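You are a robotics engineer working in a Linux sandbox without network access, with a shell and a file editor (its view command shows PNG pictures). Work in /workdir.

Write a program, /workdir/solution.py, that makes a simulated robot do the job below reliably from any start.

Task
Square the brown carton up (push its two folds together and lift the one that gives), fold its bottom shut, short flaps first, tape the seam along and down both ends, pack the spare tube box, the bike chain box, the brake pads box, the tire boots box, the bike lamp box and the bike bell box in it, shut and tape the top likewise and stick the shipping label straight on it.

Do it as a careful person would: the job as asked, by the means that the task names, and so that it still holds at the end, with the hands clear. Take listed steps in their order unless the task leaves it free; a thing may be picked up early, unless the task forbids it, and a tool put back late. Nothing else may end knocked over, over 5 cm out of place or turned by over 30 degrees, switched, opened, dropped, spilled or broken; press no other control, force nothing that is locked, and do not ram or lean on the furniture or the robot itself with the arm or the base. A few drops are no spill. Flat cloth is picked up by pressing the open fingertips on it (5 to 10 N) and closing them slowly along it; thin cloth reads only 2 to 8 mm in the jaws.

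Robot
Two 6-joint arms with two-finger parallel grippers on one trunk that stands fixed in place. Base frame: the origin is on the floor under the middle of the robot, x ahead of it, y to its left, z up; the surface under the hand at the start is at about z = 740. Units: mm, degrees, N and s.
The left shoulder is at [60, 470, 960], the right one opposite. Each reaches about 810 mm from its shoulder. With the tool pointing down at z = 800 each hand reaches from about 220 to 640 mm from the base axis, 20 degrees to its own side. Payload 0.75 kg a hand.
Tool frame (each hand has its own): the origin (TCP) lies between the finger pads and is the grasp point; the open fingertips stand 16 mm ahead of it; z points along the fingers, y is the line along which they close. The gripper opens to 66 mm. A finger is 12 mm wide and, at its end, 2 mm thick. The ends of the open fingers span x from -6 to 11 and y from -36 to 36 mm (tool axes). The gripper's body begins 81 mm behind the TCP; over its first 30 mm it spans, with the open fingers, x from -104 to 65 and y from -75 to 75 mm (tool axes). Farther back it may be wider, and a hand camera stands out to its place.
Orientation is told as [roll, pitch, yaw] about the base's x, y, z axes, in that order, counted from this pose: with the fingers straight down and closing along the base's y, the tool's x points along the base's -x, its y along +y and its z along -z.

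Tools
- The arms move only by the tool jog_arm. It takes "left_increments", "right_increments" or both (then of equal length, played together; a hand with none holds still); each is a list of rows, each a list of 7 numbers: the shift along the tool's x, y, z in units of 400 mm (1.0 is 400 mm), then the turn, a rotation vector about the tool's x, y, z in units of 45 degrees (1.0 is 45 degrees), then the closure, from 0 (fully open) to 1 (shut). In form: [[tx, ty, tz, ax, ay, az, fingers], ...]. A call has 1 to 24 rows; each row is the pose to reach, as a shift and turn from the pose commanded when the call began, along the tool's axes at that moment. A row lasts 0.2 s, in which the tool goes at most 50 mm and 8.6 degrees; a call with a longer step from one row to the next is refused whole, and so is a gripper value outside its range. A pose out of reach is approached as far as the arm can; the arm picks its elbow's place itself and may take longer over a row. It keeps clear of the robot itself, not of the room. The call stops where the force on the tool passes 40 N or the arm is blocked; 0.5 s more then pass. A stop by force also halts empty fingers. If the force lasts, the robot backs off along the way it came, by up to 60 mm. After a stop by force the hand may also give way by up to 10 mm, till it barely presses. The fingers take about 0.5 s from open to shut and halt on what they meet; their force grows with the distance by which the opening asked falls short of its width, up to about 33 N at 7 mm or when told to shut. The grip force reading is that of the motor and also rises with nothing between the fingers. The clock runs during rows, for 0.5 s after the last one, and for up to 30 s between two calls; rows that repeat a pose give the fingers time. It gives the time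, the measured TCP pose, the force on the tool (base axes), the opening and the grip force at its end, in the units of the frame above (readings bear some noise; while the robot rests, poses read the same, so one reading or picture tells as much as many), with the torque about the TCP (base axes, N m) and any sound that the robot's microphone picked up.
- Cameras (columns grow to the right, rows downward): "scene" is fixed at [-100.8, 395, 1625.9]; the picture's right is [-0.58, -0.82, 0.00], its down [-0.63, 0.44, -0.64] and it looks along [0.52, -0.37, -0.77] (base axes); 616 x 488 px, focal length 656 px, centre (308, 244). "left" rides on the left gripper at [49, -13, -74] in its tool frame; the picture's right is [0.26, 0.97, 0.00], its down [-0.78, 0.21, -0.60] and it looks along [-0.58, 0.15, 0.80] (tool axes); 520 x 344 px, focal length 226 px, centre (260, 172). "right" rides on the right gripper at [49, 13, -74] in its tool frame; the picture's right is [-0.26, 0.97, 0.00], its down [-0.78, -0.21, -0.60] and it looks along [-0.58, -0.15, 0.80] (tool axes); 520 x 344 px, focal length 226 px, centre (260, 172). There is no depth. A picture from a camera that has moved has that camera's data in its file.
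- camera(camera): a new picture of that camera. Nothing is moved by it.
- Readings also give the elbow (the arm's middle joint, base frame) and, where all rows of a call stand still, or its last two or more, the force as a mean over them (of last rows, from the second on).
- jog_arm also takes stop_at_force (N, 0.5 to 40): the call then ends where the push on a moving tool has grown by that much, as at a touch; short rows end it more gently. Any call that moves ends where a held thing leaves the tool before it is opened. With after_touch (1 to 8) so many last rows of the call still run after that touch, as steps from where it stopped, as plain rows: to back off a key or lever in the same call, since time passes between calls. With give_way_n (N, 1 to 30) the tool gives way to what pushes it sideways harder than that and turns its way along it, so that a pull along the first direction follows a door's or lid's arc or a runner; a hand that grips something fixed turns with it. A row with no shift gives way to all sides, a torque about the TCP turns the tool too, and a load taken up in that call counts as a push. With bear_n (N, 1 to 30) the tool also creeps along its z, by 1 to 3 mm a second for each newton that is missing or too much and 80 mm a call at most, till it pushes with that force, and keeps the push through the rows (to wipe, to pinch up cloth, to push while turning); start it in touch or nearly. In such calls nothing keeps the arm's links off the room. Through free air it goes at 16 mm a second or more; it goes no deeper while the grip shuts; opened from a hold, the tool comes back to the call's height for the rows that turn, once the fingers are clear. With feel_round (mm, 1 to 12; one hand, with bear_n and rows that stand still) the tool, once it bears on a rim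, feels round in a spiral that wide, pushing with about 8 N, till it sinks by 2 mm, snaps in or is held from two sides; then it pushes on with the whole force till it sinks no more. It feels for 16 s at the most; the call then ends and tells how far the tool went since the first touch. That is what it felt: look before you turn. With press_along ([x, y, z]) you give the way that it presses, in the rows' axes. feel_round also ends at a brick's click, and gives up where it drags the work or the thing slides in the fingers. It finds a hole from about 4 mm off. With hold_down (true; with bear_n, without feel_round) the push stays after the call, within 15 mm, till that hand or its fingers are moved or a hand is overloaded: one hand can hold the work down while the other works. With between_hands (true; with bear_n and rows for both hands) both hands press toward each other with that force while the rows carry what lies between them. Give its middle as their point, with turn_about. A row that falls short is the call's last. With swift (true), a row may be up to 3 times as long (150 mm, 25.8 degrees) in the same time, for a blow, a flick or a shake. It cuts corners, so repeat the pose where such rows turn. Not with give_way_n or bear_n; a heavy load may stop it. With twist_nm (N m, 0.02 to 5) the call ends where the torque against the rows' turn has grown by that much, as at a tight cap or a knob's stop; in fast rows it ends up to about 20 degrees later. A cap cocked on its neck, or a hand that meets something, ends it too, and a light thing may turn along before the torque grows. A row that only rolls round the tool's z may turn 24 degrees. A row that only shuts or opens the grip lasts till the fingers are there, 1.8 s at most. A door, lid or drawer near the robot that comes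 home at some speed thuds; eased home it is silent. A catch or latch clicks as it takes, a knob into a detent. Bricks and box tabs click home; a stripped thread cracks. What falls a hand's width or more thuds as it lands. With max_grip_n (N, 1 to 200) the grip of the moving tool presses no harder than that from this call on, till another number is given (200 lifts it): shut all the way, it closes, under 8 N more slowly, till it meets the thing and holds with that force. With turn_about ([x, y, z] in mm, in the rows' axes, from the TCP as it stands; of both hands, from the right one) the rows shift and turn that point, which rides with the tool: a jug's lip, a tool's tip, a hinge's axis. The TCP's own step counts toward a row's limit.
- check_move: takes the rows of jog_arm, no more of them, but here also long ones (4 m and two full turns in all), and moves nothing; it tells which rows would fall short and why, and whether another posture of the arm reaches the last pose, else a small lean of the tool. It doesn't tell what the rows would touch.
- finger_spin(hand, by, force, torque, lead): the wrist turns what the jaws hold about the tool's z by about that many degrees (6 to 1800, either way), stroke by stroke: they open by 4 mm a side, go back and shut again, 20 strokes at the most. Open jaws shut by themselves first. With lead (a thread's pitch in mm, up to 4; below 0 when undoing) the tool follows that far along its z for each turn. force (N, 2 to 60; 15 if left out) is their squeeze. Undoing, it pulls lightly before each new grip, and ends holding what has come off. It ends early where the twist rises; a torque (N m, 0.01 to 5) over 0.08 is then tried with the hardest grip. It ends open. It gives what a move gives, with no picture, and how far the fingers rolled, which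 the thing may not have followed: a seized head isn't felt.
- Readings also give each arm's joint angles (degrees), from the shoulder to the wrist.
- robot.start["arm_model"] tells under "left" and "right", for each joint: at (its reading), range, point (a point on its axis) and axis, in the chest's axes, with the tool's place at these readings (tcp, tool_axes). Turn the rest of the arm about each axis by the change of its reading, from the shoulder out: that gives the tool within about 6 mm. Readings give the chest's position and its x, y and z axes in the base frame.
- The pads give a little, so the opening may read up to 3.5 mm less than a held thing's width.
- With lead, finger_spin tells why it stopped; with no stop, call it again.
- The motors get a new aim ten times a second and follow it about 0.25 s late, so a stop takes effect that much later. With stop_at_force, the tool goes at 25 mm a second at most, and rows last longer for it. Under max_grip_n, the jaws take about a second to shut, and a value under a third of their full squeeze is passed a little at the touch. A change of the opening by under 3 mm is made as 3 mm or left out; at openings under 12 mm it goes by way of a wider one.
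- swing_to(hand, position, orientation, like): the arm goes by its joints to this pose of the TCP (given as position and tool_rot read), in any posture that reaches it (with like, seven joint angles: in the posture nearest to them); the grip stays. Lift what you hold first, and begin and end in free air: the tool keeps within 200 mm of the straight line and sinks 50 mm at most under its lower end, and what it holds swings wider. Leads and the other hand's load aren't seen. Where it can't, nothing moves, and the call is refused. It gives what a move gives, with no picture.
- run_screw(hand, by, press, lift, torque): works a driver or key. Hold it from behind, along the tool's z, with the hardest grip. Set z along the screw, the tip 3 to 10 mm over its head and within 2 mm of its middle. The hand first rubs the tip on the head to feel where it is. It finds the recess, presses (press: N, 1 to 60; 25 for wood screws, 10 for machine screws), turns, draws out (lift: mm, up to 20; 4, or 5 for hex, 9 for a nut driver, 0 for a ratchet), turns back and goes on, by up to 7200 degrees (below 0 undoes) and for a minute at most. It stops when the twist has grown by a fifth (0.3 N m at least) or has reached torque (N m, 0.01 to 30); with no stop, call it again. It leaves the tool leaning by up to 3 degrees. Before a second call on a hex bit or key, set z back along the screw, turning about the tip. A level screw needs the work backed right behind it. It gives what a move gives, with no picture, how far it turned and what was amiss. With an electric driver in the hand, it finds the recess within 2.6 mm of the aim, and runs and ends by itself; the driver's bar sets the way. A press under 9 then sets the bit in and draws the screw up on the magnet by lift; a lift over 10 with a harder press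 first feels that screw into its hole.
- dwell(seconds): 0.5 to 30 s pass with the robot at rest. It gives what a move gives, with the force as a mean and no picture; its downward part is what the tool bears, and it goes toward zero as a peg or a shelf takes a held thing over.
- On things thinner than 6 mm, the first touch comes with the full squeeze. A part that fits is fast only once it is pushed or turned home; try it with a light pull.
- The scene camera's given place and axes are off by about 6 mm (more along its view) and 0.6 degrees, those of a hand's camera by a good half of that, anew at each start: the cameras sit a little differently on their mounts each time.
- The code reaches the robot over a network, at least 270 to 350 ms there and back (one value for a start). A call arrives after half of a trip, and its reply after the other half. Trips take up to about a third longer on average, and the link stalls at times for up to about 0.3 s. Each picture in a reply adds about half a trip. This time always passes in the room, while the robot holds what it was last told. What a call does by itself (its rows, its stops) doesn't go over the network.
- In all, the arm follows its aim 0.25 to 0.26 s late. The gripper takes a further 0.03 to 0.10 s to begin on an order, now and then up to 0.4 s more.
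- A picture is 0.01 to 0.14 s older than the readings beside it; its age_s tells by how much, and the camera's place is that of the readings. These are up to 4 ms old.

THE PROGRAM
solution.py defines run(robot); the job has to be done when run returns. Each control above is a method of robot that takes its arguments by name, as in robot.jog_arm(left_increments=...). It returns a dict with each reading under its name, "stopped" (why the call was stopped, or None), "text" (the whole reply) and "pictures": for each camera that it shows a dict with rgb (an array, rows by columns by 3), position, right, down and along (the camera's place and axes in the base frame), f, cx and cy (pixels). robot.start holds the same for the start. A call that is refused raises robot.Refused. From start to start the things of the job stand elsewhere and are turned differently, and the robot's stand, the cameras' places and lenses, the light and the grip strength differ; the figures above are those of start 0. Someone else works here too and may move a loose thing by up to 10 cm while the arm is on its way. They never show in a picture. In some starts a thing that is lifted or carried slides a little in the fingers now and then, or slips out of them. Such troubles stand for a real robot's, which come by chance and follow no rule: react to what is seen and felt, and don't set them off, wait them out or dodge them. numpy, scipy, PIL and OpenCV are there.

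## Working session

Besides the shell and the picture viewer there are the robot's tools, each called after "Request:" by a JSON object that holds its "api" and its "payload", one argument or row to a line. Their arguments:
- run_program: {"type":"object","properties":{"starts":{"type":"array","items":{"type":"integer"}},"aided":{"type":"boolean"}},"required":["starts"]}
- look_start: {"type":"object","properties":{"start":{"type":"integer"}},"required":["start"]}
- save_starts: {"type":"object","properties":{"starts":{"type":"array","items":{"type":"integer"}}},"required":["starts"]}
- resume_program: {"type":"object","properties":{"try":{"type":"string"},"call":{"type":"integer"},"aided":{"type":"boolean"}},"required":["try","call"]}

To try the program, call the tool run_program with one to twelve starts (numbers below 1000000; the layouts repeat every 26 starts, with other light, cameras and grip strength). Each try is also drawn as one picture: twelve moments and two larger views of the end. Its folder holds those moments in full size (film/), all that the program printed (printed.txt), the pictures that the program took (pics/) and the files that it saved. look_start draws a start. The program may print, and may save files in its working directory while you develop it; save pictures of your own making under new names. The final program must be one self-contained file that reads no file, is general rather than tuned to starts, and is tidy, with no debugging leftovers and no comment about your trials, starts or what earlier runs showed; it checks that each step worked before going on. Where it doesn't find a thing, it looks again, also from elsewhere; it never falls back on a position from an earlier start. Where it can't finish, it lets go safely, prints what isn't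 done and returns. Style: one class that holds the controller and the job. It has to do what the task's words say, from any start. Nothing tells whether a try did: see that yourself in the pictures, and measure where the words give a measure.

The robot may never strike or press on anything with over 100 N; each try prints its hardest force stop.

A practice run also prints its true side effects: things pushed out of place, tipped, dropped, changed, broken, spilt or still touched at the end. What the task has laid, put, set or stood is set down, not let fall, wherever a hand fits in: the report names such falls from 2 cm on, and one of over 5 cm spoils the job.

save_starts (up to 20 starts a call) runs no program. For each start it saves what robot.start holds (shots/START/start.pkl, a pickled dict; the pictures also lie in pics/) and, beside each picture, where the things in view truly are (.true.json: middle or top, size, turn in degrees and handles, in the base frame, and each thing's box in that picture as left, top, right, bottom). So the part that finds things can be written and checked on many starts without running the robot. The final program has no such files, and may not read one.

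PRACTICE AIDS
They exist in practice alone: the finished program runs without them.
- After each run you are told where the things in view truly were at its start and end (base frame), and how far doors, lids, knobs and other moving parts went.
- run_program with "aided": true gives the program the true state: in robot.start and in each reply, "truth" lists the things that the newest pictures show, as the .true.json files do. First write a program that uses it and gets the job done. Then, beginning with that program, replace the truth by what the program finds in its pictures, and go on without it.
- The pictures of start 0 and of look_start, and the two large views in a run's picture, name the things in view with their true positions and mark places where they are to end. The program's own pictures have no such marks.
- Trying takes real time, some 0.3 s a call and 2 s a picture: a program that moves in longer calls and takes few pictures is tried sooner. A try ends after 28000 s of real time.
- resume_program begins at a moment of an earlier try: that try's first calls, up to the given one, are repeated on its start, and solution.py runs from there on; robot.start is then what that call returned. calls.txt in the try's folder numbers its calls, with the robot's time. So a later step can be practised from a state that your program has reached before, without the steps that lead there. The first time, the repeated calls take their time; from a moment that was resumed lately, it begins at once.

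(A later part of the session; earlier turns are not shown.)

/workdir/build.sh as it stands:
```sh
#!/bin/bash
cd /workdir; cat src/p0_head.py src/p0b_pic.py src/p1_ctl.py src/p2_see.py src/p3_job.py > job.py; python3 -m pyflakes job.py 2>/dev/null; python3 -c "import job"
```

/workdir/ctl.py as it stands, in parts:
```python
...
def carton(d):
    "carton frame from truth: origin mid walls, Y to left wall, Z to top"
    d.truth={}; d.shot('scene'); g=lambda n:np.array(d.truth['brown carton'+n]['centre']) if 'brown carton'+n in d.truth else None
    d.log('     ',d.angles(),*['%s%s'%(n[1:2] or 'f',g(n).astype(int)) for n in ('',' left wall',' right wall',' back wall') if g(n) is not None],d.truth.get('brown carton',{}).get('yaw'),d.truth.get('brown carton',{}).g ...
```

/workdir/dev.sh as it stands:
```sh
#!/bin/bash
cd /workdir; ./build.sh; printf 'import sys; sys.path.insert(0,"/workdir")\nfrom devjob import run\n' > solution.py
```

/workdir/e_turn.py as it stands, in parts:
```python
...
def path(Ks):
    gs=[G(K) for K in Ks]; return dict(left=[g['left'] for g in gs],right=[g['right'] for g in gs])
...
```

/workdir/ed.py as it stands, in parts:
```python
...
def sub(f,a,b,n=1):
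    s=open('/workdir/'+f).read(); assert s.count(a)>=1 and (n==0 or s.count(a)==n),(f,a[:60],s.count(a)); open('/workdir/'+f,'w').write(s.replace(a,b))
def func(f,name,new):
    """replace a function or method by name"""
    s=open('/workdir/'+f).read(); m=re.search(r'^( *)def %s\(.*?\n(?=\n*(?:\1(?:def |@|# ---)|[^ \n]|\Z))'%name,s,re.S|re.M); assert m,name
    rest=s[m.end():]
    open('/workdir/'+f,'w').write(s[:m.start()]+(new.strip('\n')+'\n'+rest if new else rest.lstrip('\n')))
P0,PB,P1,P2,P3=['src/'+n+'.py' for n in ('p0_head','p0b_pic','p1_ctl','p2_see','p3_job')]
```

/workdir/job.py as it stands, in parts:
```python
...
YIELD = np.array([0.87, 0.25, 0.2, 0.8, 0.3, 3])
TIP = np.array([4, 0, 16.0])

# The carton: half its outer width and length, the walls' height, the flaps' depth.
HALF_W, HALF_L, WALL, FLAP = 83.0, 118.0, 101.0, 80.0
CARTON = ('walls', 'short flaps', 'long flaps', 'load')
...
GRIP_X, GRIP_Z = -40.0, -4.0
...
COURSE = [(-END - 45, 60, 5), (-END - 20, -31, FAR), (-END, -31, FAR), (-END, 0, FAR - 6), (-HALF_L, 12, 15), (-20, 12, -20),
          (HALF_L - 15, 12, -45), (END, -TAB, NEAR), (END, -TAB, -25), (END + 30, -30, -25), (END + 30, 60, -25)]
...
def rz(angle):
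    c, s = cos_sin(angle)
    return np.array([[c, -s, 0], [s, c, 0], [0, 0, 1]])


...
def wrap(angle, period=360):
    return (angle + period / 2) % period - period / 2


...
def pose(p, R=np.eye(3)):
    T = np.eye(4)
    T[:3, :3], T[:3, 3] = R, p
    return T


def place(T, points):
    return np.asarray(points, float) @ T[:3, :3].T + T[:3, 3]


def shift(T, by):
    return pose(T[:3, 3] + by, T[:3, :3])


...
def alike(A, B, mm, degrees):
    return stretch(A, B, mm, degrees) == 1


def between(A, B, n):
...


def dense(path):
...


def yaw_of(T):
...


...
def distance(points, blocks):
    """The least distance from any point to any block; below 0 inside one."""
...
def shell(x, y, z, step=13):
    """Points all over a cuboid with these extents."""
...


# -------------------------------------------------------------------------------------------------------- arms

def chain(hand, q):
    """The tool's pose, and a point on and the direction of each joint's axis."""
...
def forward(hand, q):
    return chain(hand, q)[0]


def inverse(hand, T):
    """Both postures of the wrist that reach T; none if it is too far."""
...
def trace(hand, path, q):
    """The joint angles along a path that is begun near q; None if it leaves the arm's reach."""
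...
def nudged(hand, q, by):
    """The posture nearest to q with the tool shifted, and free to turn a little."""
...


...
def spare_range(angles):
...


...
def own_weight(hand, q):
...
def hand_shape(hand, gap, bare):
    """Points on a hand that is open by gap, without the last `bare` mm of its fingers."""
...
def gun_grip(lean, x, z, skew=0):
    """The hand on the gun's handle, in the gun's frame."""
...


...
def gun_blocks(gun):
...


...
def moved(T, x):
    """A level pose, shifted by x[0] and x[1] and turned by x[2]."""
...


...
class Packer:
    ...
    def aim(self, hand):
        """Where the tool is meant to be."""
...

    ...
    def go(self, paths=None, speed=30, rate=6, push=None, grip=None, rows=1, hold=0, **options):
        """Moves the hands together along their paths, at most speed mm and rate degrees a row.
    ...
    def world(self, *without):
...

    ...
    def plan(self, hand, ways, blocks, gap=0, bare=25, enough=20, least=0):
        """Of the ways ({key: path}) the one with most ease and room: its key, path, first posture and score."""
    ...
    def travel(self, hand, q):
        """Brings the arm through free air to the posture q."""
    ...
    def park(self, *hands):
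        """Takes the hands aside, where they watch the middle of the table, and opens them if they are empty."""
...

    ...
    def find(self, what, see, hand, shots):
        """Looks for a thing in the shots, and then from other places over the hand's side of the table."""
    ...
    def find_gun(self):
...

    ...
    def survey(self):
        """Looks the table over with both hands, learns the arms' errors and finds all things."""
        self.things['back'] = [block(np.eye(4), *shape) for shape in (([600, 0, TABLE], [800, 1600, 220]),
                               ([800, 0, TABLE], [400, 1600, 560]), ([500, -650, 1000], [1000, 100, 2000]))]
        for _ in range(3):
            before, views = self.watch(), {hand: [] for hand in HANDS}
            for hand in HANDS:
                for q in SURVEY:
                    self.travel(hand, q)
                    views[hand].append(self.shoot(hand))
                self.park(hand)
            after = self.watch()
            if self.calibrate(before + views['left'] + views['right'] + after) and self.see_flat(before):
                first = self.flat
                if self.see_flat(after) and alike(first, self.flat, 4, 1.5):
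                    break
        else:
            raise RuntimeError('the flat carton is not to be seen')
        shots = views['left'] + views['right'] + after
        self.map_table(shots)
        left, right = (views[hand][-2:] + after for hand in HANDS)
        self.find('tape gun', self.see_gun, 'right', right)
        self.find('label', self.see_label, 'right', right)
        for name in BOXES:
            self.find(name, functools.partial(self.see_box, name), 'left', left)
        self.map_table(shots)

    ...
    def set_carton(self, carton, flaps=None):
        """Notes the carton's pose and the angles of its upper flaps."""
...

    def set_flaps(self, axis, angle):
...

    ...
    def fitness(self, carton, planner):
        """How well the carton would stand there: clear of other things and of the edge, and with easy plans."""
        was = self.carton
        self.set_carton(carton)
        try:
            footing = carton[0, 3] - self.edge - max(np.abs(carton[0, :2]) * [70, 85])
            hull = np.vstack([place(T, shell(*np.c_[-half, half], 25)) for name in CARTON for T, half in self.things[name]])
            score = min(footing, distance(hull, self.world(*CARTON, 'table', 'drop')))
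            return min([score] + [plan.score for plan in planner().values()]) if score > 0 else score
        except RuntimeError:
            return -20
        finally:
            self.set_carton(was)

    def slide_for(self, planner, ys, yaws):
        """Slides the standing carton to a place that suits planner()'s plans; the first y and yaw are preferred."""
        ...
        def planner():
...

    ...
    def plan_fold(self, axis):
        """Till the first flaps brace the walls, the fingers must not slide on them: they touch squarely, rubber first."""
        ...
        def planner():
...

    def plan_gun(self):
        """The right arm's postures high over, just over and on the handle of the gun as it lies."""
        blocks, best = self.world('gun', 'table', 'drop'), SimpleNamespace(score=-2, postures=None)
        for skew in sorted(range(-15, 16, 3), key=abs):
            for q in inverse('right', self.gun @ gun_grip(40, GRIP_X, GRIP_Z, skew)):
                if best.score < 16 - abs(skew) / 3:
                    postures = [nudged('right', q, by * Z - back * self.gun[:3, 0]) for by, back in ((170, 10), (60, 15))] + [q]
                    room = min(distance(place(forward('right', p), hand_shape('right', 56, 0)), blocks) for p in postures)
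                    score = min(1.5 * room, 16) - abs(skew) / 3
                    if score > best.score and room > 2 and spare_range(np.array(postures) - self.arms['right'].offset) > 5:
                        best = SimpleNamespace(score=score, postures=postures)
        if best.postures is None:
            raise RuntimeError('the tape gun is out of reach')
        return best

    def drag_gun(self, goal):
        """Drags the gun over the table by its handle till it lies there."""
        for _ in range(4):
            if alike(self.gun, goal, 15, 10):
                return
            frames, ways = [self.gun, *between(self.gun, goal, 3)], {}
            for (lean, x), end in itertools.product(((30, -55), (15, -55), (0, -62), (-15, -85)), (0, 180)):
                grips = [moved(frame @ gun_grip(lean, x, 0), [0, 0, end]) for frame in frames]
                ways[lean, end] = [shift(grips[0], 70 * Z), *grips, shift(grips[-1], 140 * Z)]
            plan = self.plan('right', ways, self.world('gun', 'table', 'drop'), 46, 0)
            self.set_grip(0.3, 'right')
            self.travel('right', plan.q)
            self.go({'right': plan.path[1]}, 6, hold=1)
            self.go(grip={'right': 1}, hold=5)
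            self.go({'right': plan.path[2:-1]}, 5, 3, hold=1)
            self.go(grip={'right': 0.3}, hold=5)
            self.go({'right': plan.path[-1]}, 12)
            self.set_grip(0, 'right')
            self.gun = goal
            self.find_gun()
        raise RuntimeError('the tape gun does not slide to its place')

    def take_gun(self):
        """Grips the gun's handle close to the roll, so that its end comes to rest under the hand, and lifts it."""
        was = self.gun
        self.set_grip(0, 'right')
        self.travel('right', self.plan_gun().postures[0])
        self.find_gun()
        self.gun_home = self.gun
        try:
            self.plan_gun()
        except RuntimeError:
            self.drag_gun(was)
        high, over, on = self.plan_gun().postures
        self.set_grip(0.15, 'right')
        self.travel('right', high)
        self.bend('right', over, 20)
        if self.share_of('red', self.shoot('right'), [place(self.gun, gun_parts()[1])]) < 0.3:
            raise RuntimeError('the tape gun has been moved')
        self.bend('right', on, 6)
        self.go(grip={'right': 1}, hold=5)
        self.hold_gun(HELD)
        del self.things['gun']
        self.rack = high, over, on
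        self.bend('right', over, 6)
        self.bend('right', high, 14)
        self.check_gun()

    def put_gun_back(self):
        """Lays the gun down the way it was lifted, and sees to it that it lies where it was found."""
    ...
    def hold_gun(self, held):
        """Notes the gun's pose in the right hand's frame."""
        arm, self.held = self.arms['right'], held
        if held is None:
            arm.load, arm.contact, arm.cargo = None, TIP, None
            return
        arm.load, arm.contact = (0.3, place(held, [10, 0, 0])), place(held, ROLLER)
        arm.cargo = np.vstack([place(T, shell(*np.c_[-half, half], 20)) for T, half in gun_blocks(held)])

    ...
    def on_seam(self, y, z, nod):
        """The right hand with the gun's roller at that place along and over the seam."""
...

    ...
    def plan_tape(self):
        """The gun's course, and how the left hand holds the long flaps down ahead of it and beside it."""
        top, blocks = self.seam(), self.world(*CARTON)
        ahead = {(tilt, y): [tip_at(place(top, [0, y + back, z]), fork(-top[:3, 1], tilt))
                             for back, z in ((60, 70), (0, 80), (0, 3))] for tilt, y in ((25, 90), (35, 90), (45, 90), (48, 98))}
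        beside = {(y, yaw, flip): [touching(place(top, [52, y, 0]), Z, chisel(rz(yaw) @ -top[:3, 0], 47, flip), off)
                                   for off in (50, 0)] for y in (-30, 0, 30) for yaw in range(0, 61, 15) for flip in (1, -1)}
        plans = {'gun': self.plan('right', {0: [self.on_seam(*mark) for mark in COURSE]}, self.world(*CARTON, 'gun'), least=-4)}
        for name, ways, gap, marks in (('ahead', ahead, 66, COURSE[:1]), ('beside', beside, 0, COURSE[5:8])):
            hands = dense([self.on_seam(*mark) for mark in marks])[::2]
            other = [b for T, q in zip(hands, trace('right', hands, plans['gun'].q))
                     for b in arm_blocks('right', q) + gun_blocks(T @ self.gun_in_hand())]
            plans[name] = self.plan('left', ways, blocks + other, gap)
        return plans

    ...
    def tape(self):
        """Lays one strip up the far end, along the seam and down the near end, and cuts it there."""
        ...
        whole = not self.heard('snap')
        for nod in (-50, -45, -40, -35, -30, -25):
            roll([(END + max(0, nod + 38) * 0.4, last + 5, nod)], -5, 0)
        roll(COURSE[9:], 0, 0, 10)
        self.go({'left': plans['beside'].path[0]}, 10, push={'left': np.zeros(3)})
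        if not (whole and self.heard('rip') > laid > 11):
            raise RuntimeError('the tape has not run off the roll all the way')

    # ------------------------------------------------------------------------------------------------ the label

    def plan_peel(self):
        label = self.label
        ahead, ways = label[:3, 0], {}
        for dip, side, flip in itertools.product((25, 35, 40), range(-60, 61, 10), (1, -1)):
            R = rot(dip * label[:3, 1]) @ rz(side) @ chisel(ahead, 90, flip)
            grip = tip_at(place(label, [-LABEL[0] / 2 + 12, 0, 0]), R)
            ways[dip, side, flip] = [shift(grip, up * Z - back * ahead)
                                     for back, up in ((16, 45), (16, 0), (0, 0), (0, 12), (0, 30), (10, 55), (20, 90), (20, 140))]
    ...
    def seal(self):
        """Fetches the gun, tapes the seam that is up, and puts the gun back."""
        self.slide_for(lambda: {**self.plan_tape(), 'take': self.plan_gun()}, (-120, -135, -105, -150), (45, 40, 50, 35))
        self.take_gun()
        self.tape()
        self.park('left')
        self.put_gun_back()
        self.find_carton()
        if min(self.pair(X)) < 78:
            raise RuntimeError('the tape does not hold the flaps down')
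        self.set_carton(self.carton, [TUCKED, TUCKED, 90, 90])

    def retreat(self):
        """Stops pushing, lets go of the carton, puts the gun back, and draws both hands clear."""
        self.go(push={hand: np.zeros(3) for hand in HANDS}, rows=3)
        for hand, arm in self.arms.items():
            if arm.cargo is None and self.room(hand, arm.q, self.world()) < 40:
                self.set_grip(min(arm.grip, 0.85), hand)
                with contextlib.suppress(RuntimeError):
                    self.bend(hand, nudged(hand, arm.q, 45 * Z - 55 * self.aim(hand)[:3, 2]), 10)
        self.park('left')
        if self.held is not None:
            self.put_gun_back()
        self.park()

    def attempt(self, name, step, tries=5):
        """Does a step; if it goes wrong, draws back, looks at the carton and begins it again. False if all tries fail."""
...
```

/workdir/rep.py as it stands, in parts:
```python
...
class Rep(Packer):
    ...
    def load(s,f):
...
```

View /workdir/runs/081_start53/film.png

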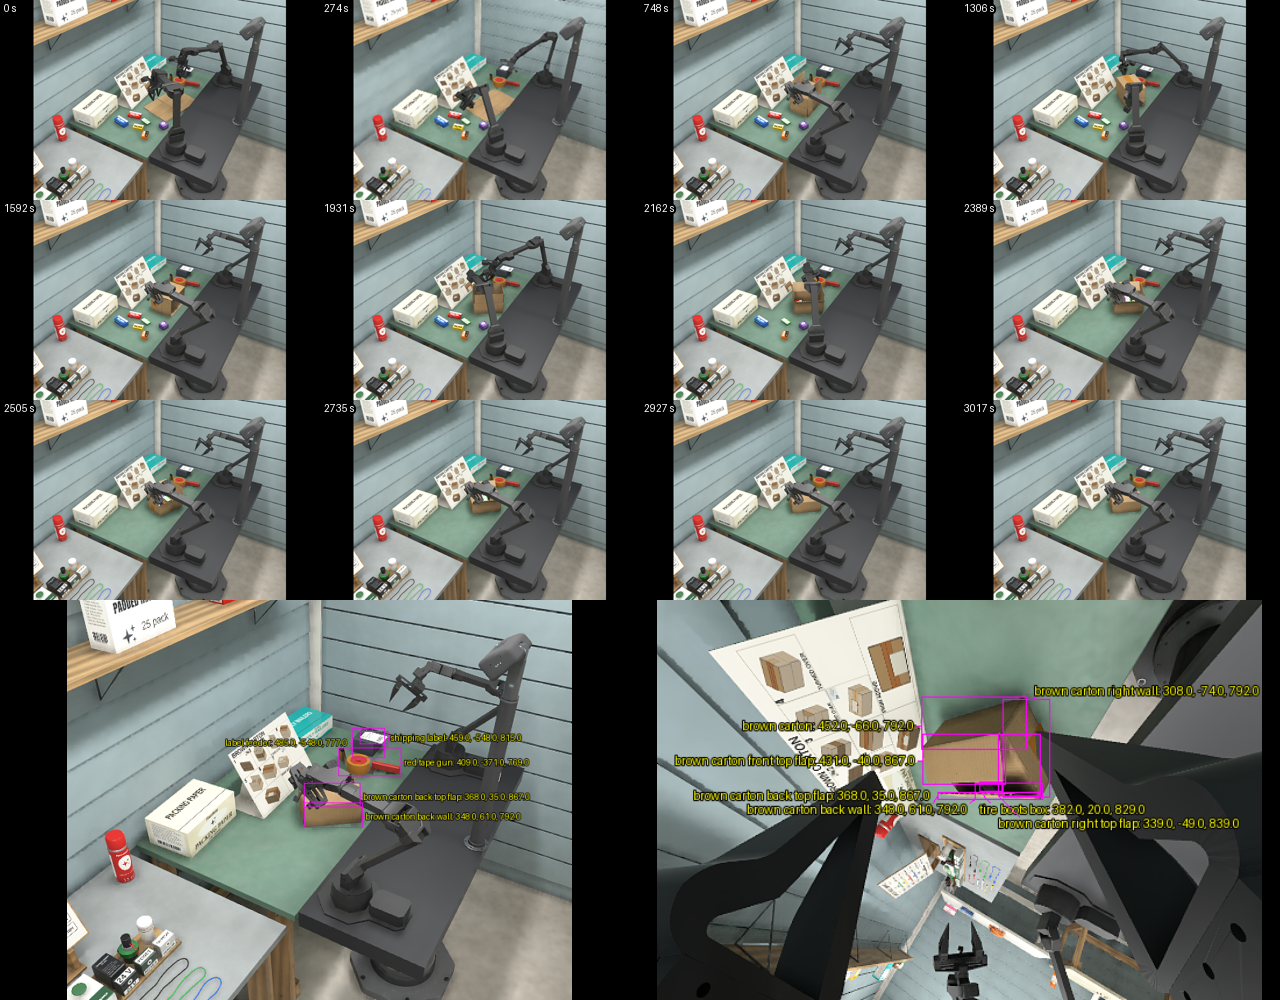

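```bash
cd /workdir && cat ed.py | head -20; grep -n "def moved" -A4 src/p0b_pic.py; cat > /tmp/e.py <<'E'
from ed import *
sub(P0,'''TIP = np.array([4, 0, 16.0])
''','''TIP = np.array([4, 0, 16.0])
# The moment of the arm's own weight (N m) up to which the shoulder can still lift the tape gun.
STRONGEST = 9.5
''')
sub(P0,'''

# -------------------------------------------------------------------------------------------------------- arms''','''

def skin(blocks, step=25):
    """Points all over the blocks."""
    return np.vstack([place(T, shell(*np.c_[-half, half], step)) for T, half in blocks])


# -------------------------------------------------------------------------------------------------------- arms''')
sub(P3,'''            hull = np.vstack([place(T, shell(*np.c_[-half, half], 25)) for name in CARTON for T, half in self.things[name]])
''','''            hull = skin([b for name in CARTON for b in self.things[name]])
''')
sub(P3,'''np.vstack([place(T, shell(*np.c_[-half, half], 20)) for T, half in gun_blocks(held)])''','''skin(gun_blocks(held), 20)''')
func(P3,'plan_gun','''    def plan_gun(self, gun):
        """The right arm's postures high over, just over and on the handle of a gun that lies there."""
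        blocks, best = self.world('gun', 'table', 'drop'), SimpleNamespace(score=-2, postures=None)
        for lean, skew in itertools.product((40, 33, 26), sorted(range(-15, 16, 3), key=abs)):
            cost = abs(skew) / 3 + 0.6 * (40 - lean)
            for q in inverse('right', gun @ gun_grip(lean, GRIP_X, GRIP_Z, skew)):
                if min(1.5 * self.room_of_hand('right', q, blocks, 56), 16) - cost > best.score:
                    postures = [nudged('right', q, by * Z - back * gun[:3, 0]) for by, back in ((170, 10), (60, 15))] + [q]
                    room = min(self.room_of_hand('right', p, blocks, 56) for p in postures)
                    score = min(1.5 * room, 16) - cost
                    if score > best.score and room > 2 and spare_range(np.array(postures) - self.arms['right'].offset) > 5:
                        best = SimpleNamespace(score=score, postures=postures)
        if best.postures is None:
            raise RuntimeError('the tape gun is out of reach')
        return best

    def free_gun(self):
        """If the hand cannot take the gun where it lies, drags it to the nearest clear place where it can."""
        with contextlib.suppress(RuntimeError):
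            return self.plan_gun(self.gun)
        for by in sorted(itertools.product(range(-100, 101, 25), range(-100, 101, 25), (0, -15, 15)), key=norm):
            goal = moved(self.gun, by)
            with contextlib.suppress(RuntimeError):
                if distance(skin(gun_blocks(goal)), self.world('gun', 'table')) > 10 and self.plan_gun(goal).score > 8:
                    break
        else:
            raise RuntimeError('there is no place where the tape gun can be taken')
        self.drag_gun(goal)
        return self.plan_gun(self.gun)
'''.replace("self.room_of_hand('right', q, blocks, 56)","room(q)").replace("room = min(self.room_of_hand('right', p, blocks, 56) for p in postures)","least = min(map(room, postures))").replace("score = min(1.5 * room, 16) - cost","score = min(1.5 * least, 16) - cost").replace("and room > 2","and least > 2").replace('''postures=None)
''','''postures=None)

        def room(q):
            return distance(place(forward('right', q), hand_shape('right', 56, 0)), blocks)

'''))
sub(P3,'''        self.travel('right', self.plan_gun().postures[0])
        self.find_gun()
        self.gun_home = self.gun
        try:
            self.plan_gun()
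        except RuntimeError:
            self.drag_gun(was)
        high, over, on = self.plan_gun().postures
''','''        self.travel('right', self.plan_gun(was).postures[0])
        self.find_gun()
        self.gun_home = self.gun @ inv(was) @ self.gun_home
        high, over, on = self.free_gun().postures
''')
sub(P3,'''        self.slide_for(lambda: {**self.plan_tape(), 'take': self.plan_gun()}, (-120, -135, -105, -150), (45, 40, 50, 35))
''','''        self.free_gun()
        self.slide_for(lambda: {**self.plan_tape(), 'take': self.plan_gun(self.gun)},
                       (-120, -105, -135, -90, -150), (47, 50, 44, 41))
''')
sub(P3,'''        plans = {'gun': self.plan('right', {0: [self.on_seam(*mark) for mark in COURSE]}, self.world(*CARTON, 'gun'), least=-4)}
''','''        course = self.plan('right', {0: [self.on_seam(*mark) for mark in COURSE]}, self.world(*CARTON, 'gun'), least=-4)
        strain = max(own_weight('right', q)[1] for q in trace('right', dense(course.path), course.q))
        course.score, plans = min(course.score, 20 * (STRONGEST - strain)), {'gun': course}
''')
sub(P3,"trace('right', hands, plans['gun'].q))","trace('right', hands, course.q))")
sub(P2,'''        self.find('label', self.see_label, 'right', right)
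''','''        self.gun_home = self.gun
        self.find('label', self.see_label, 'right', right)
''')
sub(P3,'''        if self.held is not None:
            self.put_gun_back()
        self.park()
''','''        if self.held is not None:
            self.leave_course()
            self.put_gun_back()
        self.park()
''')
sub(P3,'''    # ------------------------------------------------------------------------------------------------ the label
''','''    def leave_course(self):
        """Eases the gun up from either end of the carton, where the arm is stretched too far to lift it briskly."""
        for low, high in ((COURSE[2], COURSE[0]), (COURSE[7], COURSE[-1])):
            if alike(self.aim('right'), self.on_seam(*low), 50, 15):
                with contextlib.suppress(RuntimeError):
                    self.go({'right': self.on_seam(*high)}, 3, 1)

    # ------------------------------------------------------------------------------------------------ the label
''')
E
PYTHONPATH=. python3 /tmp/e.py; ./build.sh; grep -n "plan_gun" src/*.py *.py | grep -v "^job.py\|^solution.py" | head; cat mock2.py | head -70
```

```text
import re
def sub(f,a,b,n=1):
    s=open('/workdir/'+f).read(); assert s.count(a)>=1 and (n==0 or s.count(a)==n),(f,a[:60],s.count(a)); open('/workdir/'+f,'w').write(s.replace(a,b))
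def func(f,name,new):
    """replace a function or method by name"""
    s=open('/workdir/'+f).read(); m=re.search(r'^( *)def %s\(.*?\n(?=\n*(?:\1(?:def |@|# ---)|[^ \n]|\Z))'%name,s,re.S|re.M); assert m,name
    rest=s[m.end():]
    open('/workdir/'+f,'w').write(s[:m.start()]+(new.strip('\n')+'\n'+rest if new else rest.lstrip('\n')))
P0,PB,P1,P2,P3=['src/'+n+'.py' for n in ('p0_head','p0b_pic','p1_ctl','p2_see','p3_job')]
53:def moved(T, x):
54-    """A level pose, shifted by x[0] and x[1] and turned by x[2]."""
55-    return T @ pose([x[0], x[1], 0], rz(x[2]))
56-
57-
src/p3_job.py:507:    def plan_gun(self, gun):
src/p3_job.py:530:            return self.plan_gun(self.gun)
src/p3_job.py:534:                if distance(skin(gun_blocks(goal)), self.world('gun', 'table')) > 10 and self.plan_gun(goal).score > 8:
src/p3_job.py:539:        return self.plan_gun(self.gun)
src/p3_job.py:567:        self.travel('right', self.plan_gun(was).postures[0])
src/p3_job.py:812:        self.slide_for(lambda: {**self.plan_tape(), 'take': self.plan_gun(self.gun)},
# offline planning of the whole job on surveyed layouts
import sys,pickle,time,traceback
from job import *
class M(Packer):
    def __init__(s,st):
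        class R: Refused=KeyError; start=pickle.load(open('/workdir/shots/21/start.pkl','rb'))
        super().__init__(R); L=pickle.load(open(f'/workdir/lay/{st}.pkl','rb')); off=L.pop('off'); s.__dict__.update(L); s.n=0; s.notes=[]; s.station=max(400,s.edge+100)
        for h in HANDS: a=s.arms[h]; a.offset=off[h]; a.q=WATCH.copy(); a.sent=forward(h,a.q)
    def call(s,name,**k): s.n+=1; return {'stopped':None}
    def where(s,h): return s.aim(h)
    def gap(s,h): return s.w if s.arms[h].grip==1 and s.w and h==s.wh else 66*(1-s.arms[h].grip)
    w=0
    def move_box(s,n,*a): s.w,s.wh=BOXES[n][1],'left'; super().move_box(n,*a); s.w=0
    def seal(s,*a): s.w,s.wh=22,'right'; super().seal(*a); s.w=0
    def bring_nearer(s,n): s.notes.append('NEAR'); super().bring_nearer(n)
    def hover(s,*a): r=super().hover(*a); s.notes.append('%d/%d'%(r[0].score,r[1].score)); return r
    def approach(s,*a): r=super().approach(*a); s.notes.append('%s %d/%d'%(sys._getframe(1).f_code.co_name[:2],r['left'].score,r['right'].score)); return r
    def slide_for(s,planner,*a):
        super().slide_for(planner,*a); s.notes.append('@%d,%d,%d=%d'%(*s.carton[:2,3],wrap(yaw_of(s.carton),180),s.fitness(s.carton,planner)))
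    def carton_stays(s): return True
    def nothing(s,*a,**k): return True
    def heard(s,w): s.k=getattr(s,'k',20)+1; return s.k*(w=='rip')
    def look_at_label(s,h): return h
    def survey(s): s.gun_home=s.gun
    shoot=find=debug=note_fit=look_at_gun=check_box=share_of=box_stays=check_label=nothing
if __name__=='__main__':
  for st in sys.argv[1:]:
    s=M(st); t=time.time(); out=[]
    try:
        for name,step in s.steps_of_job(): s.notes.append('|'+name.split()[0][:4]); step()
    except RuntimeError as e: s.notes.append('FAIL %s in %s'%(e,[f.name for f in traceback.extract_tb(e.__traceback__)][-4:]))
    print(st,'%ds %d calls'%(time.time()-t,s.n),*s.notes[1:],flush=True)
```

```bash
cd /workdir && nproc; ls lay | tr '\n' ' '; export OMP_NUM_THREADS=1 OPENBLAS_NUM_THREADS=1; ls lay | sed 's/.pkl//' | sort -n | timeout 560 xargs -P $(nproc) -n 1 python3 mock2.py > o1.txt; python3 - <<'E'
import re
for l in open('/workdir/o1.txt'):
    print(l.split('|')[0][:22],re.findall(r'\|tape([^|]*)',l),re.findall('FAIL.*',l))
E
```

```text
2
12.pkl 20.pkl 21.pkl 3.pkl 5.pkl 7.pkl 8.pkl 9.pkl 3 123s 729 calls  [' ca 19/19 @404,-150,44=16 ', ' ca 11/9 @404,-150,44=15 '] []
5 103s 714 calls  [' @400,-105,50=8 ', ' ca 15/18 @400,-135,47=14 '] []
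7 173s 841 calls  [' ca 19/19 @437,-120,44=1 ', ' ca 13/18 @437,-120,43=4 '] []
8 113s 711 calls  [' @400,-105,50=8 ', ' ca 17/13 @376,-105,50=12 '] []
```

```bash
cd /workdir && sed -n '/def plan_tip/,/def set_box/p' src/p3_job.py; cat o1.txt | cut -c1-700 | head -2
```

```text
    def plan_tip(self, y, depth):
        """To lift the carton by its ends, at its centre of mass, tip it forward by a quarter turn and set it down."""
        now = self.carton
        middle = place(now, -depth * Z)
        corners = shell((-HALF_W, HALF_W), (-HALF_L, HALF_L), (-self.depth, self.rise()), 300)
        about = now[:3, :3] @ self.sides(Y)['left']
        turned = [turn(now, rot(about * angle), middle) for angle in np.linspace(0, 90, 10)]
        sunk, options = [TABLE - place(frame, corners)[:, 2].min() for frame in turned], []
        for ahead, aside in itertools.product((0, 20, -15), (0, 30, -30)):
            over = np.array([self.station + ahead, y + aside, middle[2]]) - middle
            frames = [now] + [shift(frame, over * i / 9 + Z * (max(sunk) + 12)) for i, frame in enumerate(turned)]
            options.append((frames + [shift(turned[-1], over + Z * sunk[-1])], Y, depth))
        return self.easy_carry(options)

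    def stand_up(self):
        """Tips the lying carton so that its bottom is up."""
        if self.carton[2, 2] < 0.5:
            self.carry(lambda: self.plan_tip(-36, WALL / 2), 10)

    def turn_over(self):
        """Tips the carton twice more, onto its taped bottom."""
        planner = functools.partial(self.plan_tip, -13, 62)
        if self.carton[2, 2] > 0.5:
            self.slide_for(planner, (-13, -35, 10), (0,))
        while self.carton[2, 2] > -0.5:
            self.carry(planner, 10)
        self.depth, self.skew = WALL + 4, -self.skew
        self.set_carton(self.carton @ pose(-WALL * Z, ry(180)), np.zeros(4))

    def plan_splay(self):
        plans = {}

        def pinch(out, angle, reach, side, flip):
            return flap_frame(self.carton, out, angle) @ pose([reach, 0, 0], rz(side) @ axes(-X, flip * Y))

        for hand, out in self.sides(X).items():
            now = self.pair(X)[int(out[0] < 0)]
            marks = [(now, 125), *((angle, 70) for angle in np.linspace(now, -80, 8)), (-48, 70), (-48, 115)]
            ways = {way: [pinch(out, *mark, *way) for mark in marks]
                    for way in itertools.product(range(-45, 46, 15), (1, -1))}
            plans[hand] = self.plan(hand, ways, self.world('long flaps'), 40)
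        return plans

    def splay(self):
        """Pinches the long flaps by their edges and bends them out till they stay so, to give the hand room."""
        plans = self.approach(self.plan_splay, 0.4)
        self.go({hand: plan.path[1] for hand, plan in plans.items()}, 8)
        self.go(grip={hand: 1 for hand in HANDS}, hold=4)
        for i in range(2, 9):
            self.go({hand: plan.path[i] for hand, plan in plans.items()}, 6, 3)
        self.wait(30)
        self.go({hand: plan.path[-2] for hand, plan in plans.items()}, 6, 3)
        self.go(grip={hand: 0.4 for hand in HANDS}, hold=3)
        self.go({hand: plan.path[-1] for hand, plan in plans.items()}, 8)
        self.set_flaps(X, SPLAYED)
        self.find_carton()
        if max(self.pair(X)) > -25:
            raise RuntimeError('the long flaps do not stay open')

    def rise(self):
        """How far the upper flaps stand over the rim."""
        return 3 if min(self.flaps) > 75 else FLAP * cos_sin(np.abs(self.flaps).min())[0]

    def plan_drag(self):
        """To drag the flat carton to where the fingers have most room beside its folds."""
        blocks = self.world('table', 'flat', 'drop', 'back', 'wall')
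        fingers = np.vstack([place(T, hand_shape(hand, 0, 0)) for _, *shape in ((0, 2, 0, 0, (29, 26), 8), *SQUARING[1:8:2])
                             for hand, T in on_folds(np.eye(4), *shape).items()])
        fingers, sheet = fingers[fingers[:, 2] < 90], shell((-131, 131), (-275, 115), (0, 12), 26)

        def room(flat):
            return min(distance(place(flat, fingers), blocks), 18)

        def merit(goal):
            way = min(distance(place(frame, sheet), blocks) for frame in between(self.flat, goal, 4))
            return room(goal) + 2 * min(way, 5) - abs(yaw_of(goal)) / 3 - norm(goal[:2, 3] - [self.station, 35]) / 20

        goal = max((pose([self.station + x, y, TABLE], rz(yaw)) for x in range(-15, 46, 15) for y in range(-20, 81, 8)
                    for yaw in range(-15, 16, 5)), key=merit)
        frames, plans = [self.flat, *between(self.flat, goal, 4)], {}
        for hand, y in (('left', 60), ('right', -110)):
            ways = {}
            for yaw, tilt, flip in itertools.product(range(-60, 61, 20), (10, 45), (1, -1)):
                on = touching(np.array([0, y, 10]), Z, chisel(rz(yaw) @ Y * -SIDE[hand], tilt, flip))
                ways[yaw, tilt, flip] = [shift(frames[0] @ on, 40 * Z), *(f @ on for f in frames), shift(goal @ on, 40 * Z)]
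            plans[hand] = self.plan(hand, ways, self.world('flat'))
            plans[hand].goal = goal
            plans[hand].needed = room(self.flat) < min(5, room(goal) - 6) or not alike(self.flat, goal, 30, 12)
        return plans

    def make_room(self):
        """Drags the flat carton under the fingertips till its folds lie free and square to the robot."""
        for _ in range(4):
            if not self.plan_drag()['left'].needed:
                return
            plans = self.approach(self.plan_drag, 1)
            self.go({hand: plan.path[1] for hand, plan in plans.items()}, 6)
            self.go(push={hand: -7 * Z for hand in HANDS}, rows=3)
            self.go({hand: plan.path[2:-1] for hand, plan in plans.items()}, 6, 2,
                    push={hand: 3 * unit(plan.path[-1][:3, 3] - plan.path[0][:3, 3]) - 7 * Z for hand, plan in plans.items()})
            self.go({hand: shift(self.aim(hand), self.lag(hand) * [1.5, 1.5, 0]) for hand in HANDS}, 3)
            self.go(push={hand: np.zeros(3) for hand in HANDS}, rows=3)
            self.go({hand: plan.path[-1] for hand, plan in plans.items()}, 10)
            self.set_flat(plans['left'].goal)
            self.find_carton()

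    def push_folds(self):
        """Pushes the folds together, lifts the right one, and bends the walls past square till they stay square."""
        opened = max(2, self.opened)
        tilts = [np.interp(opened, (45, 60, 75, 85), both) for both in ((29, 29, 34, 45), (26, 33, 42, 48))]

        def planner():
            near, last = on_folds(self.flat, opened, 0, 0, tilts, 8), on_folds(self.flat, 90, 0, 70, (47, 55))
            return {hand: self.plan(hand, {0: [shift(near[hand], 70 * Z), near[hand], last[hand]]}, [], least=-10)
                    for hand in HANDS}

        def squeeze(goal, line, force, **pace):
            self.go(goal, push={'left': -force * line, 'right': force * line}, **pace)
            if (self.lag('left') - self.lag('right')) @ line > 14:
                raise RuntimeError('a finger has slipped off its fold')

        def move(force, *shape):
            goal = on_folds(flat, *shape)
            squeeze(goal, unit(place(goal['left'], TIP) - place(goal['right'], TIP)), force, speed=8, rate=3)

        self.approach(planner, 1)
        flat, along, near = self.flat, self.flat[:3, 1], on_folds(self.flat, opened, 0, 0, tilts, 8)
        self.opened = opened
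        self.go({hand: shift(near[hand], 20 * Z) for hand in HANDS}, 15)
        self.go(near, 6)
        self.go(on_folds(flat, opened, 0, 0, tilts), 3)
        if opened < 5:
            for force in (8, 13, min(17, self.firmest('left', -along))):
                squeeze(on_folds(flat, 2), along, force, rows=3)
                self.go(on_folds(flat, 5), rows=3)
            self.go(on_folds(flat, 14), 4)
        for stage in SQUARING:
            if stage[1] > opened:
                move(*stage)
        self.wait(30)
        for angle, rocked, tilt in ((125, 28, 55), (110, 13, 55), (100, 4, 51), (90, 1, 47), (84, 1, 47)):
            move(0, angle, rocked, 70, (tilt, 55))
        self.set_flat(shift(flat, -70 * along), 90)
        self.go({'left': [shift(self.aim('left'), 12 * along), shift(self.aim('left'), 30 * along + 100 * Z)],
                 'right': [shift(self.aim('right'), 15 * Z), shift(self.aim('right'), -40 * along + 40 * Z)]}, 12)

    def square_up(self):
        if self.opened < 78:
            if not self.opened:
                self.make_room()
            self.push_folds()
            self.find_carton()
        if self.opened < 78:
            raise RuntimeError('the carton does not stay square')
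        del self.things['flat']
        self.skew = self.opened - 90
        self.set_carton(self.flat @ pose([-WALL / 2, -80 * cos_sin(self.opened)[0], HALF_W], axes(-X, Z)))

    def fold_marks(self, axis):
        """Stage by stage: the flap's angle, the inner finger's distance from the hinge, the hand's tilt, gap and stand-off."""
        short = axis is Y
        first, last = min(*self.pair(axis), 30), (148 if self.packed else 162) if short else 90
        marks = [(angle, 70 + min(angle, 0) / 5, np.interp(angle, [-50, 0, 45], [82, 68, 44]), 64, off)
                 for angle, off in ((first, 45), (first, 4), *((a, 0) for a in (-30, -10, 10, 20, 32, 45) if a > first))]
        for angle in (*range(45, last - 4, 15), last):
            reach = np.interp(angle, [60, 120], [68, 38])
            marks.append((angle, reach, np.interp(angle, [45, 90, 130, 160], [43, 30, 12, -8]) if short else 45, 0, 0))
        return marks

    def plan_fold(self, axis):
        """Till the first flaps brace the walls, the fingers must not slide on them: they touch squarely, rubber first."""
        plans, limp = {}, axis is Y and not self.packed
        for hand, out in self.sides(axis).items():
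            inward, ways = -self.carton[:3, :3] @ out, {}
            for side, flip in itertools.product(range(-32, 33, 8), (1, -1)):
                ways[side, flip] = []
                for angle, reach, tilt, gap, off in self.fold_marks(axis):
                    flap, R = flap_frame(self.carton, out, angle), chisel(inward, tilt, flip) @ ry(side)
                    if limp and gap:
                        flap = shift(flap, self.carton[:3, :3] @ truing(out, self.skew))
                        R = chisel(inward, tilt + (45 - angle) / 5, flip) @ ry(min(side, -4))
                    T = touching(place(flap, [reach, 0, 1.5]), flap[:3, 2], R, off)
                    ways[side, flip].append(T @ pose([0, -flip * gap / 2, 0]))
            plans[hand] = self.plan(hand, ways, self.world('walls', 'load', 'short flaps', *(['long flaps'] if out[0] else [])))
        return plans

    def fold(self, axis):
        """Folds a pair of flaps in and holds them; the short ones go far in, so that they stay under the long ones.

        While the creases are stiff the hands are open: their lower fingers keep the carton between them.
        """
        short, planner = axis is Y, functools.partial(self.plan_fold, axis)

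        def bear(i, more=0):
            angle, reach, *_ = marks[i]
            force = more + (1000 if short else 1550) * np.interp(angle, [-30, 10, 30, 60], [0.1, 0.25, 0.25, 0.2]) / reach
            inward = {hand: -flap_frame(self.carton, out, angle)[:3, 2] for hand, out in self.sides(axis).items()}
            self.go({hand: plan.path[i] for hand, plan in plans.items()}, 6, push={hand: force * inward[hand] for hand in HANDS})
            return max(self.lag(hand) @ inward[hand] for hand in HANDS) < 10

        if self.packed:
            self.slide_for(planner, (0, -25, 25), (-40, -25, 0) if short else (-52, -58, -48))
        else:
            self.slide_for(planner, *(((-25, 0, -50), (0, -15, 15)) if short else ((-105, -80, -50, -20), (50, 56, 62, 45))))
        plans, marks = self.approach(planner, 0), self.fold_marks(axis)
        self.go({hand: plan.path[1] for hand, plan in plans.items()}, 10)
        for i in range(2, len(marks)):
            if marks[i][3] < marks[i - 1][3]:
                if not any(bear(i - 1, more) for more in (0, 2, 4, 6)):
                    raise RuntimeError('a flap does not give')
                self.go(grip={hand: 1 for hand in HANDS})
            bear(i)
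        self.wait(30)
        self.set_flaps(axis, TUCKED if short else FOLDED)
        self.go({hand: [T for T, mark in zip(plan.path, marks) if not mark[3]][-2::-1] for hand, plan in plans.items()}, 8,
                push={hand: np.zeros(3) for hand in HANDS})
        self.go({hand: self.aim(hand) @ pose([0, 0, -70]) for hand in HANDS}, 15)
        self.find_carton()
        if min(self.pair(axis)) < (78 if short else 38):
            raise RuntimeError('a flap does not stay folded')

    def shut(self):
        """Folds the short flaps in, then the long ones over them."""
        self.find_carton()
        if min(self.pair(Y)) < 78:
            if max(self.pair(X)) > 14:
                self.slide_for(self.plan_splay, (0, 25, -25), (-50, 50))
                self.splay()
            self.fold(Y)
        self.fold(X)

    # ------------------------------------------------------------------------------------------------- packing

    def set_box(self, name, box):
3 123s 729 calls |squa ma 20/19 pu 19/19 |stan ca 10/12 |shut @423,-36,0=4 fo 4/10 ca 19/19 @413,-105,50=19 fo 19/19 |tape ca 19/19 @404,-150,44=16 |turn ca 18/19 @443,-35,0=8 ca 9/8 ca 9/10 |spre ca 19/18 @394,0,-44=5 sp 15/19 |pack NEAR 18/19 11/15 |pack 16/9 |pack 20/8 |pack 19/19 |pack 19/20 |pack 20/20 |shut @394,0,-44=9 fo 9/10 @394,0,-44=11 fo 19/11 |tape ca 11/9 @404,-150,44=15 |lay ca 19/19 @423,-40,0=19 |pres
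5 103s 714 calls |squa ma 19/20 pu 19/19 |stan ca 9/12 |shut @400,-36,0=4 fo 4/10 ca 19/19 @400,-105,50=19 fo 19/19 |tape @400,-105,50=8 |turn ca 19/19 @420,-35,0=11 ca 12/11 ca 7/8 |spre ca 19/8 @376,0,-45=14 sp 15/19 |pack 19/15 |pack 11/9 |pack 16/8 |pack 19/20 |pack 19/20 |pack 19/16 |shut @376,0,-45=9 fo 19/9 ca 19/19 @400,25,-52=19 fo 19/19 |tape ca 15/18 @400,-135,47=14 |lay @400,-135,47=8 |pres
```

```bash
cd /workdir && cat > t54.py <<'E'
from rep import *
class S(Rep):
    def carry(s,planner,force): raise StopIteration(planner.__closure__[0].cell_contents)
for d in sys.argv[1:]:
    out=[d[5:]]
    for key in ('shut1','shut2'):
        if not os.path.exists(d+'/%s.pkl'%key): continue
        s=S(); st=pickle.load(open(d+'/%s.pkl'%key,'rb')); st.pop('calls'); s.__dict__.update(st); z=s.carton[2,3]
        P=lambda: {**s.plan_tape(), 'take': s.plan_gun(s.gun)}
        if key=='shut1':
            x=max(400,s.edge+86); fl=s.flaps; s.set_flaps(X,0); out.append('fold %d/%d'%tuple(s.fitness(pose([x,y,z],rz(a)),lambda:s.plan_fold(X)) for y,a in ((-105,50),(-115,47)))); s.set_carton(s.carton,fl)
            out.append('then %d'%s.fitness(pose([x+4,-110,z],rz(48)),P))
        out.append('| now %d,%d,%d=%d'%(*s.carton[:2,3],wrap(yaw_of(s.carton),180),s.fitness(s.carton,P)))
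        try: s.slide_for(P,(-120, -105, -135, -90, -150), (47, 50, 44, 41))
        except StopIteration as e:
            g=e.value; f=s.fitness(g,P); s.set_carton(g); p=P(); T=forward('right',p['take'].postures[-1]); out.append('-> %d,%d,%d=%d'%(*g[:2,3],round(yaw_of(g)),f)+' g%d t%d lean %d'%(p['gun'].score,p['take'].score,round(np.degrees(np.arccos(-T[2,2])))))
    print(*out,flush=True)
E
export OMP_NUM_THREADS=1 OPENBLAS_NUM_THREADS=1; ls -d runs/07[78]_* | timeout 570 xargs -P 2 -n 1 python3 t54.py 2>&1 | cut -c1-200 | head -30
```

```text
077_start10 fold 19/19 then 11 | now 401,-101,51=3 -> 376,-105,50=14 g14 t14 lean 40 | now 378,-4,-49=-20 -> 376,-120,50=14 g16 t14 lean 40
077_start11 fold 19/19 then 11 | now 404,-98,51=3 -> 400,-120,47=14 g14 t16 lean 40 | now 374,-1,-50=-20 -> 376,-120,50=15 g16 t15 lean 40
077_start12 fold 19/19 then 10 | now 413,-100,52=-20 -> 404,-120,47=14 g14 t16 lean 40 | now 398,-1,-49=-20 -> 404,-135,47=13 g13 t14 lean 40
077_start13 fold 19/19 then 11 | now 403,-102,49=7 -> 400,-120,47=14 g14 t16 lean 40 | now 402,0,-50=-20 -> 400,-135,47=14 g14 t16 lean 40
077_start2 fold 19/19 then 11 | now 403,-97,50=6 -> 400,-120,47=14 g14 t15 lean 40 | now 399,24,-52=-20 -> 400,-135,47=14 g14 t16 lean 40
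077_start21 fold 19/19 then 11 | now 401,-101,50=5 -> 400,-120,47=14 g14 t15 lean 40 | now 376,-3,-50=-20 -> 400,-135,47=14 g14 t16 lean 40
077_start1 fold 19/19 then 8 | now 404,-100,51=3 | now 401,2,-51=-20 -> 400,-120,47=7 g11 t7 lean 33
077_start3 fold 19/19 then 8 | now 419,-96,51=-20 -> 404,-150,44=16 g18 t16 lean 40 | now 392,0,-45=-20 -> 404,-150,44=15 g15 t16 lean 40
077_start4 fold 19/19 then 10 | now 413,-98,50=2 -> 404,-120,47=14 g14 t16 lean 40 | now 410,-3,-53=-20 -> 404,-135,47=13 g13 t16 lean 40
077_start5 fold 19/19 then 11 | now 405,-97,50=4 -> 400,-120,47=14 g14 t14 lean 40 | now 400,23,-51=-20 -> 400,-135,47=14 g14 t16 lean 40
077_start9 fold 19/19 then 11 | now 401,-104,51=3 -> 400,-120,47=14 g14 t16 lean 40 | now 379,-4,-49=-20 -> 400,-135,47=14 g14 t16 lean 40
078_start0 fold 19/19 then 11 | now 403,-102,51=3 -> 400,-120,47=14 g14 t16 lean 40 | now 397,0,-51=-20 -> 400,-135,47=14 g14 t16 lean 40
077_start7 fold 19/13 then -20 | now 465,-97,51=-20 -> 437,-120,44=1 g6 t1 lean 26 | now 469,1,-55=-20 -> 437,-120,44=4 g4 t11 lean 40
078_start15 fold 19/19 then 11 | now 403,-99,51=3 -> 400,-120,47=14 g14 t16 lean 40 | now 377,0,-50=-20 -> 400,-135,47=14 g14 t16 lean 40
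078_start14 fold 19/15 then 11 | now 403,-101,51=3 -> 388,-120,47=13 g13 t13 lean 40 | now 402,0,-46=-20 -> 376,-120,50=16 g16 t16 lean 40
078_start16 fold 19/19 then 11 | now 404,-98,50=5 -> 400,-120,47=12 g14 t12 lean 40 | now 378,-2,-51=-20 -> 400,-135,47=14 g14 t15 lean 40
078_start17 fold 19/19 then 10 | now 413,-99,52=-20 -> 404,-120,47=14 g14 t16 lean 40 | now 392,-2,-45=-20 -> 404,-135,47=13 g13 t16 lean 40
078_start18 fold 19/19 then 11 | now 400,-103,51=5 -> 376,-105,50=14 g14 t16 lean 40 | now 376,-4,-50=-20 -> 376,-105,50=12 g12 t15 lean 40
078_start20 fold 19/19 then 11 | now 398,-105,50=6 -> 400,-120,47=14 g14 t16 lean 40 | now 376,-3,-50=-20 -> 400,-135,47=14 g14 t16 lean 40
078_start22 fold 19/19 then 11 | now 405,-100,51=0 -> 400,-120,47=14 g14 t16 lean 40 | now 379,-4,-49=-20 -> 400,-135,47=14 g14 t16 lean 40
078_start19 fold 19/19 then 11 | now 400,-101,49=8 | now 402,0,-51=-20 -> 400,-120,47=11 g11 t11 lean 40
078_start33 fold 19/8 then -20 | now 469,-97,50=-20 -> 442,-105,44=0 g0 t7 lean 26 | now 469,0,-54=-20 -> 442,-120,44=4 g4 t6 lean 33
078_start6 fold 19/19 then 11 | now 403,-99,52=1 -> 400,-120,47=14 g14 t16 lean 40
078_start34 fold 19/19 then 11 | now 403,-100,50=5 -> 388,-105,50=12 g13 t12 lean 40 | now 401,23,-50=-20 -> 376,-105,50=12 g12 t14 lean 40
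```

```bash
cd /workdir && cat > /tmp/e.py <<'E'
from ed import *
sub(P3,"((-105, -80, -50, -20), (50, 56, 62, 45))","((-115, -90, -60, -25), (47, 52, 57, 62))")
E
PYTHONPATH=. python3 /tmp/e.py; ./build.sh; cat > t55.py <<'E'
from rep import *
class S(Rep):
    def set_grip(s,*a): raise StopIteration(sys._getframe(1).f_locals)
for d,moves in (('runs/077_start1',[(-30,0,0),(-40,-30,-10),(0,-60,0),(-20,60,0)]),('runs/077_start7',[(70,0,0),(-80,40,0),(0,-80,0)]),('runs/077_start21',[(-70,0,0),(0,90,0),(30,-50,0)])):
  for m in moves:
   for spot in (None,1):
    s=S(); st=pickle.load(open(d+'/shut2.pkl','rb')); st.pop('calls'); s.__dict__.update(st); t=time.time()
    if spot: s.set_carton(pose([max(400,s.edge+70),-120,841],rz(47)))
    s.gun=moved(s.gun,m); s.things['gun']=gun_blocks(s.gun); c='clear %d'%distance(skin(s.things['gun']),s.world('gun','table'))
    try: r='ok %d'%s.free_gun().score
    except StopIteration as e: L=e.value; r='drag %s %d %s %d'%((L['goal']-s.gun)[:2,3],yaw_of(L['goal'])-yaw_of(s.gun),L['plan'].key,L['plan'].score)
    except RuntimeError as e: r=str(e)
    print(d[5:],m,spot,c,r,'%ds'%(time.time()-t),flush=True)
E
timeout 500 python3 t55.py | head -24
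```

```text
077_start1 (-30, 0, 0) None clear 15 drag [24.7  3.9] 15 (-15, 180) 20 4s
077_start1 (-30, 0, 0) 1 clear 15 drag [24.7  3.9] 15 (-15, 180) 20 3s
077_start1 (-40, -30, -10) None clear 13 drag [50. -1.] 0 (-15, 180) 20 4s
077_start1 (-40, -30, -10) 1 clear 13 drag [50. -1.] 0 (-15, 180) 20 4s
077_start1 (0, -60, 0) None clear 9 ok 11 0s
077_start1 (0, -60, 0) 1 clear 9 ok 11 0s
077_start1 (-20, 60, 0) None clear 15 drag [24.7  3.9] 15 (-15, 180) 20 4s
077_start1 (-20, 60, 0) 1 clear -1 drag [ 32.4 -45.5] 0 (-15, 180) 20 3s
077_start7 (70, 0, 0) None clear 14 ok 16 0s
077_start7 (70, 0, 0) 1 clear 14 ok 16 0s
077_start7 (-80, 40, 0) None clear 39 ok 16 0s
077_start7 (-80, 40, 0) 1 clear 0 drag [ -3.4 -49.9] 15 (0, 180) -1 1s
077_start7 (0, -80, 0) None clear -36 ok 16 0s
077_start7 (0, -80, 0) 1 clear -36 ok 16 0s
077_start21 (-70, 0, 0) None clear 20 ok 0 0s
077_start21 (-70, 0, 0) 1 clear 20 ok 0 0s
077_start21 (0, 90, 0) None clear 58 ok 16 0s
077_start21 (0, 90, 0) 1 clear 0 drag [  6.3 -49.6] 0 (30, 0) 4 0s
077_start21 (30, -50, 0) None clear 2 the right arm finds no free way 0s
077_start21 (30, -50, 0) 1 clear 2 the right arm finds no free way 0s
```

```bash
cd /workdir && cat > /tmp/e.py <<'E'
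from ed import *
sub(P3,'''    def drag_gun(self, goal):
''','''    def plan_gun_drag(self, goal):
        """To drag the gun by its handle: near the roll if there is room, or else by its end."""
        frames, ways = [self.gun, *between(self.gun, goal, 3)], {}
        for holds in (((30, -55), (15, -55), (0, -62), (-15, -85)), ((30, -130), (0, -130))):
            for (lean, x), end in itertools.product(holds, (0, 180)):
                grips = [moved(frame @ gun_grip(lean, x, 0), [0, 0, end]) for frame in frames]
                ways[lean, x, end] = [shift(grips[0], 70 * Z), *grips, shift(grips[-1], 140 * Z)]
            with contextlib.suppress(RuntimeError):
                return self.plan('right', ways, self.world('gun', 'table', 'drop'), 46, 0)
        raise RuntimeError('the hand finds no room at the tape gun')

    def drag_gun(self, goal):
''')
sub(P3,'''            frames, ways = [self.gun, *between(self.gun, goal, 3)], {}
            for (lean, x), end in itertools.product(((30, -55), (15, -55), (0, -62), (-15, -85)), (0, 180)):
                grips = [moved(frame @ gun_grip(lean, x, 0), [0, 0, end]) for frame in frames]
                ways[lean, end] = [shift(grips[0], 70 * Z), *grips, shift(grips[-1], 140 * Z)]
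            plan = self.plan('right', ways, self.world('gun', 'table', 'drop'), 46, 0)
''','''            plan = self.plan_gun_drag(goal)
''')
E
PYTHONPATH=. python3 /tmp/e.py; ./build.sh; timeout 500 python3 t55.py | tail -3; cat cfg.json; cat sum.sh; df -h /workdir | tail -1; ./dev.sh; rm -rf src_085; cp -r src src_085
```

```text
077_start21 (0, 90, 0) 1 clear 0 drag [  6.3 -49.6] 0 (30, -55, 0) 4 0s
077_start21 (30, -50, 0) None clear 2 drag [-28.   21.6] 0 (0, -130, 180) 19 0s
077_start21 (30, -50, 0) 1 clear 2 drag [-28.   21.6] 0 (0, -130, 180) 19 0s
{}
#!/bin/bash
# usage: sum.sh NNN : one-glance summary of each try of that run
for R in $(ls -dv runs/$1_*); do echo "$(basename $R): $(grep SAVED $R/log.txt | tail -1)"; grep -E 'TROUBLE|FAILED' $R/log.txt | cut -c1-${W:-230} | sed 's/^/    /'; done
/dev/vda        252G  9.6G   72G  12% /
```

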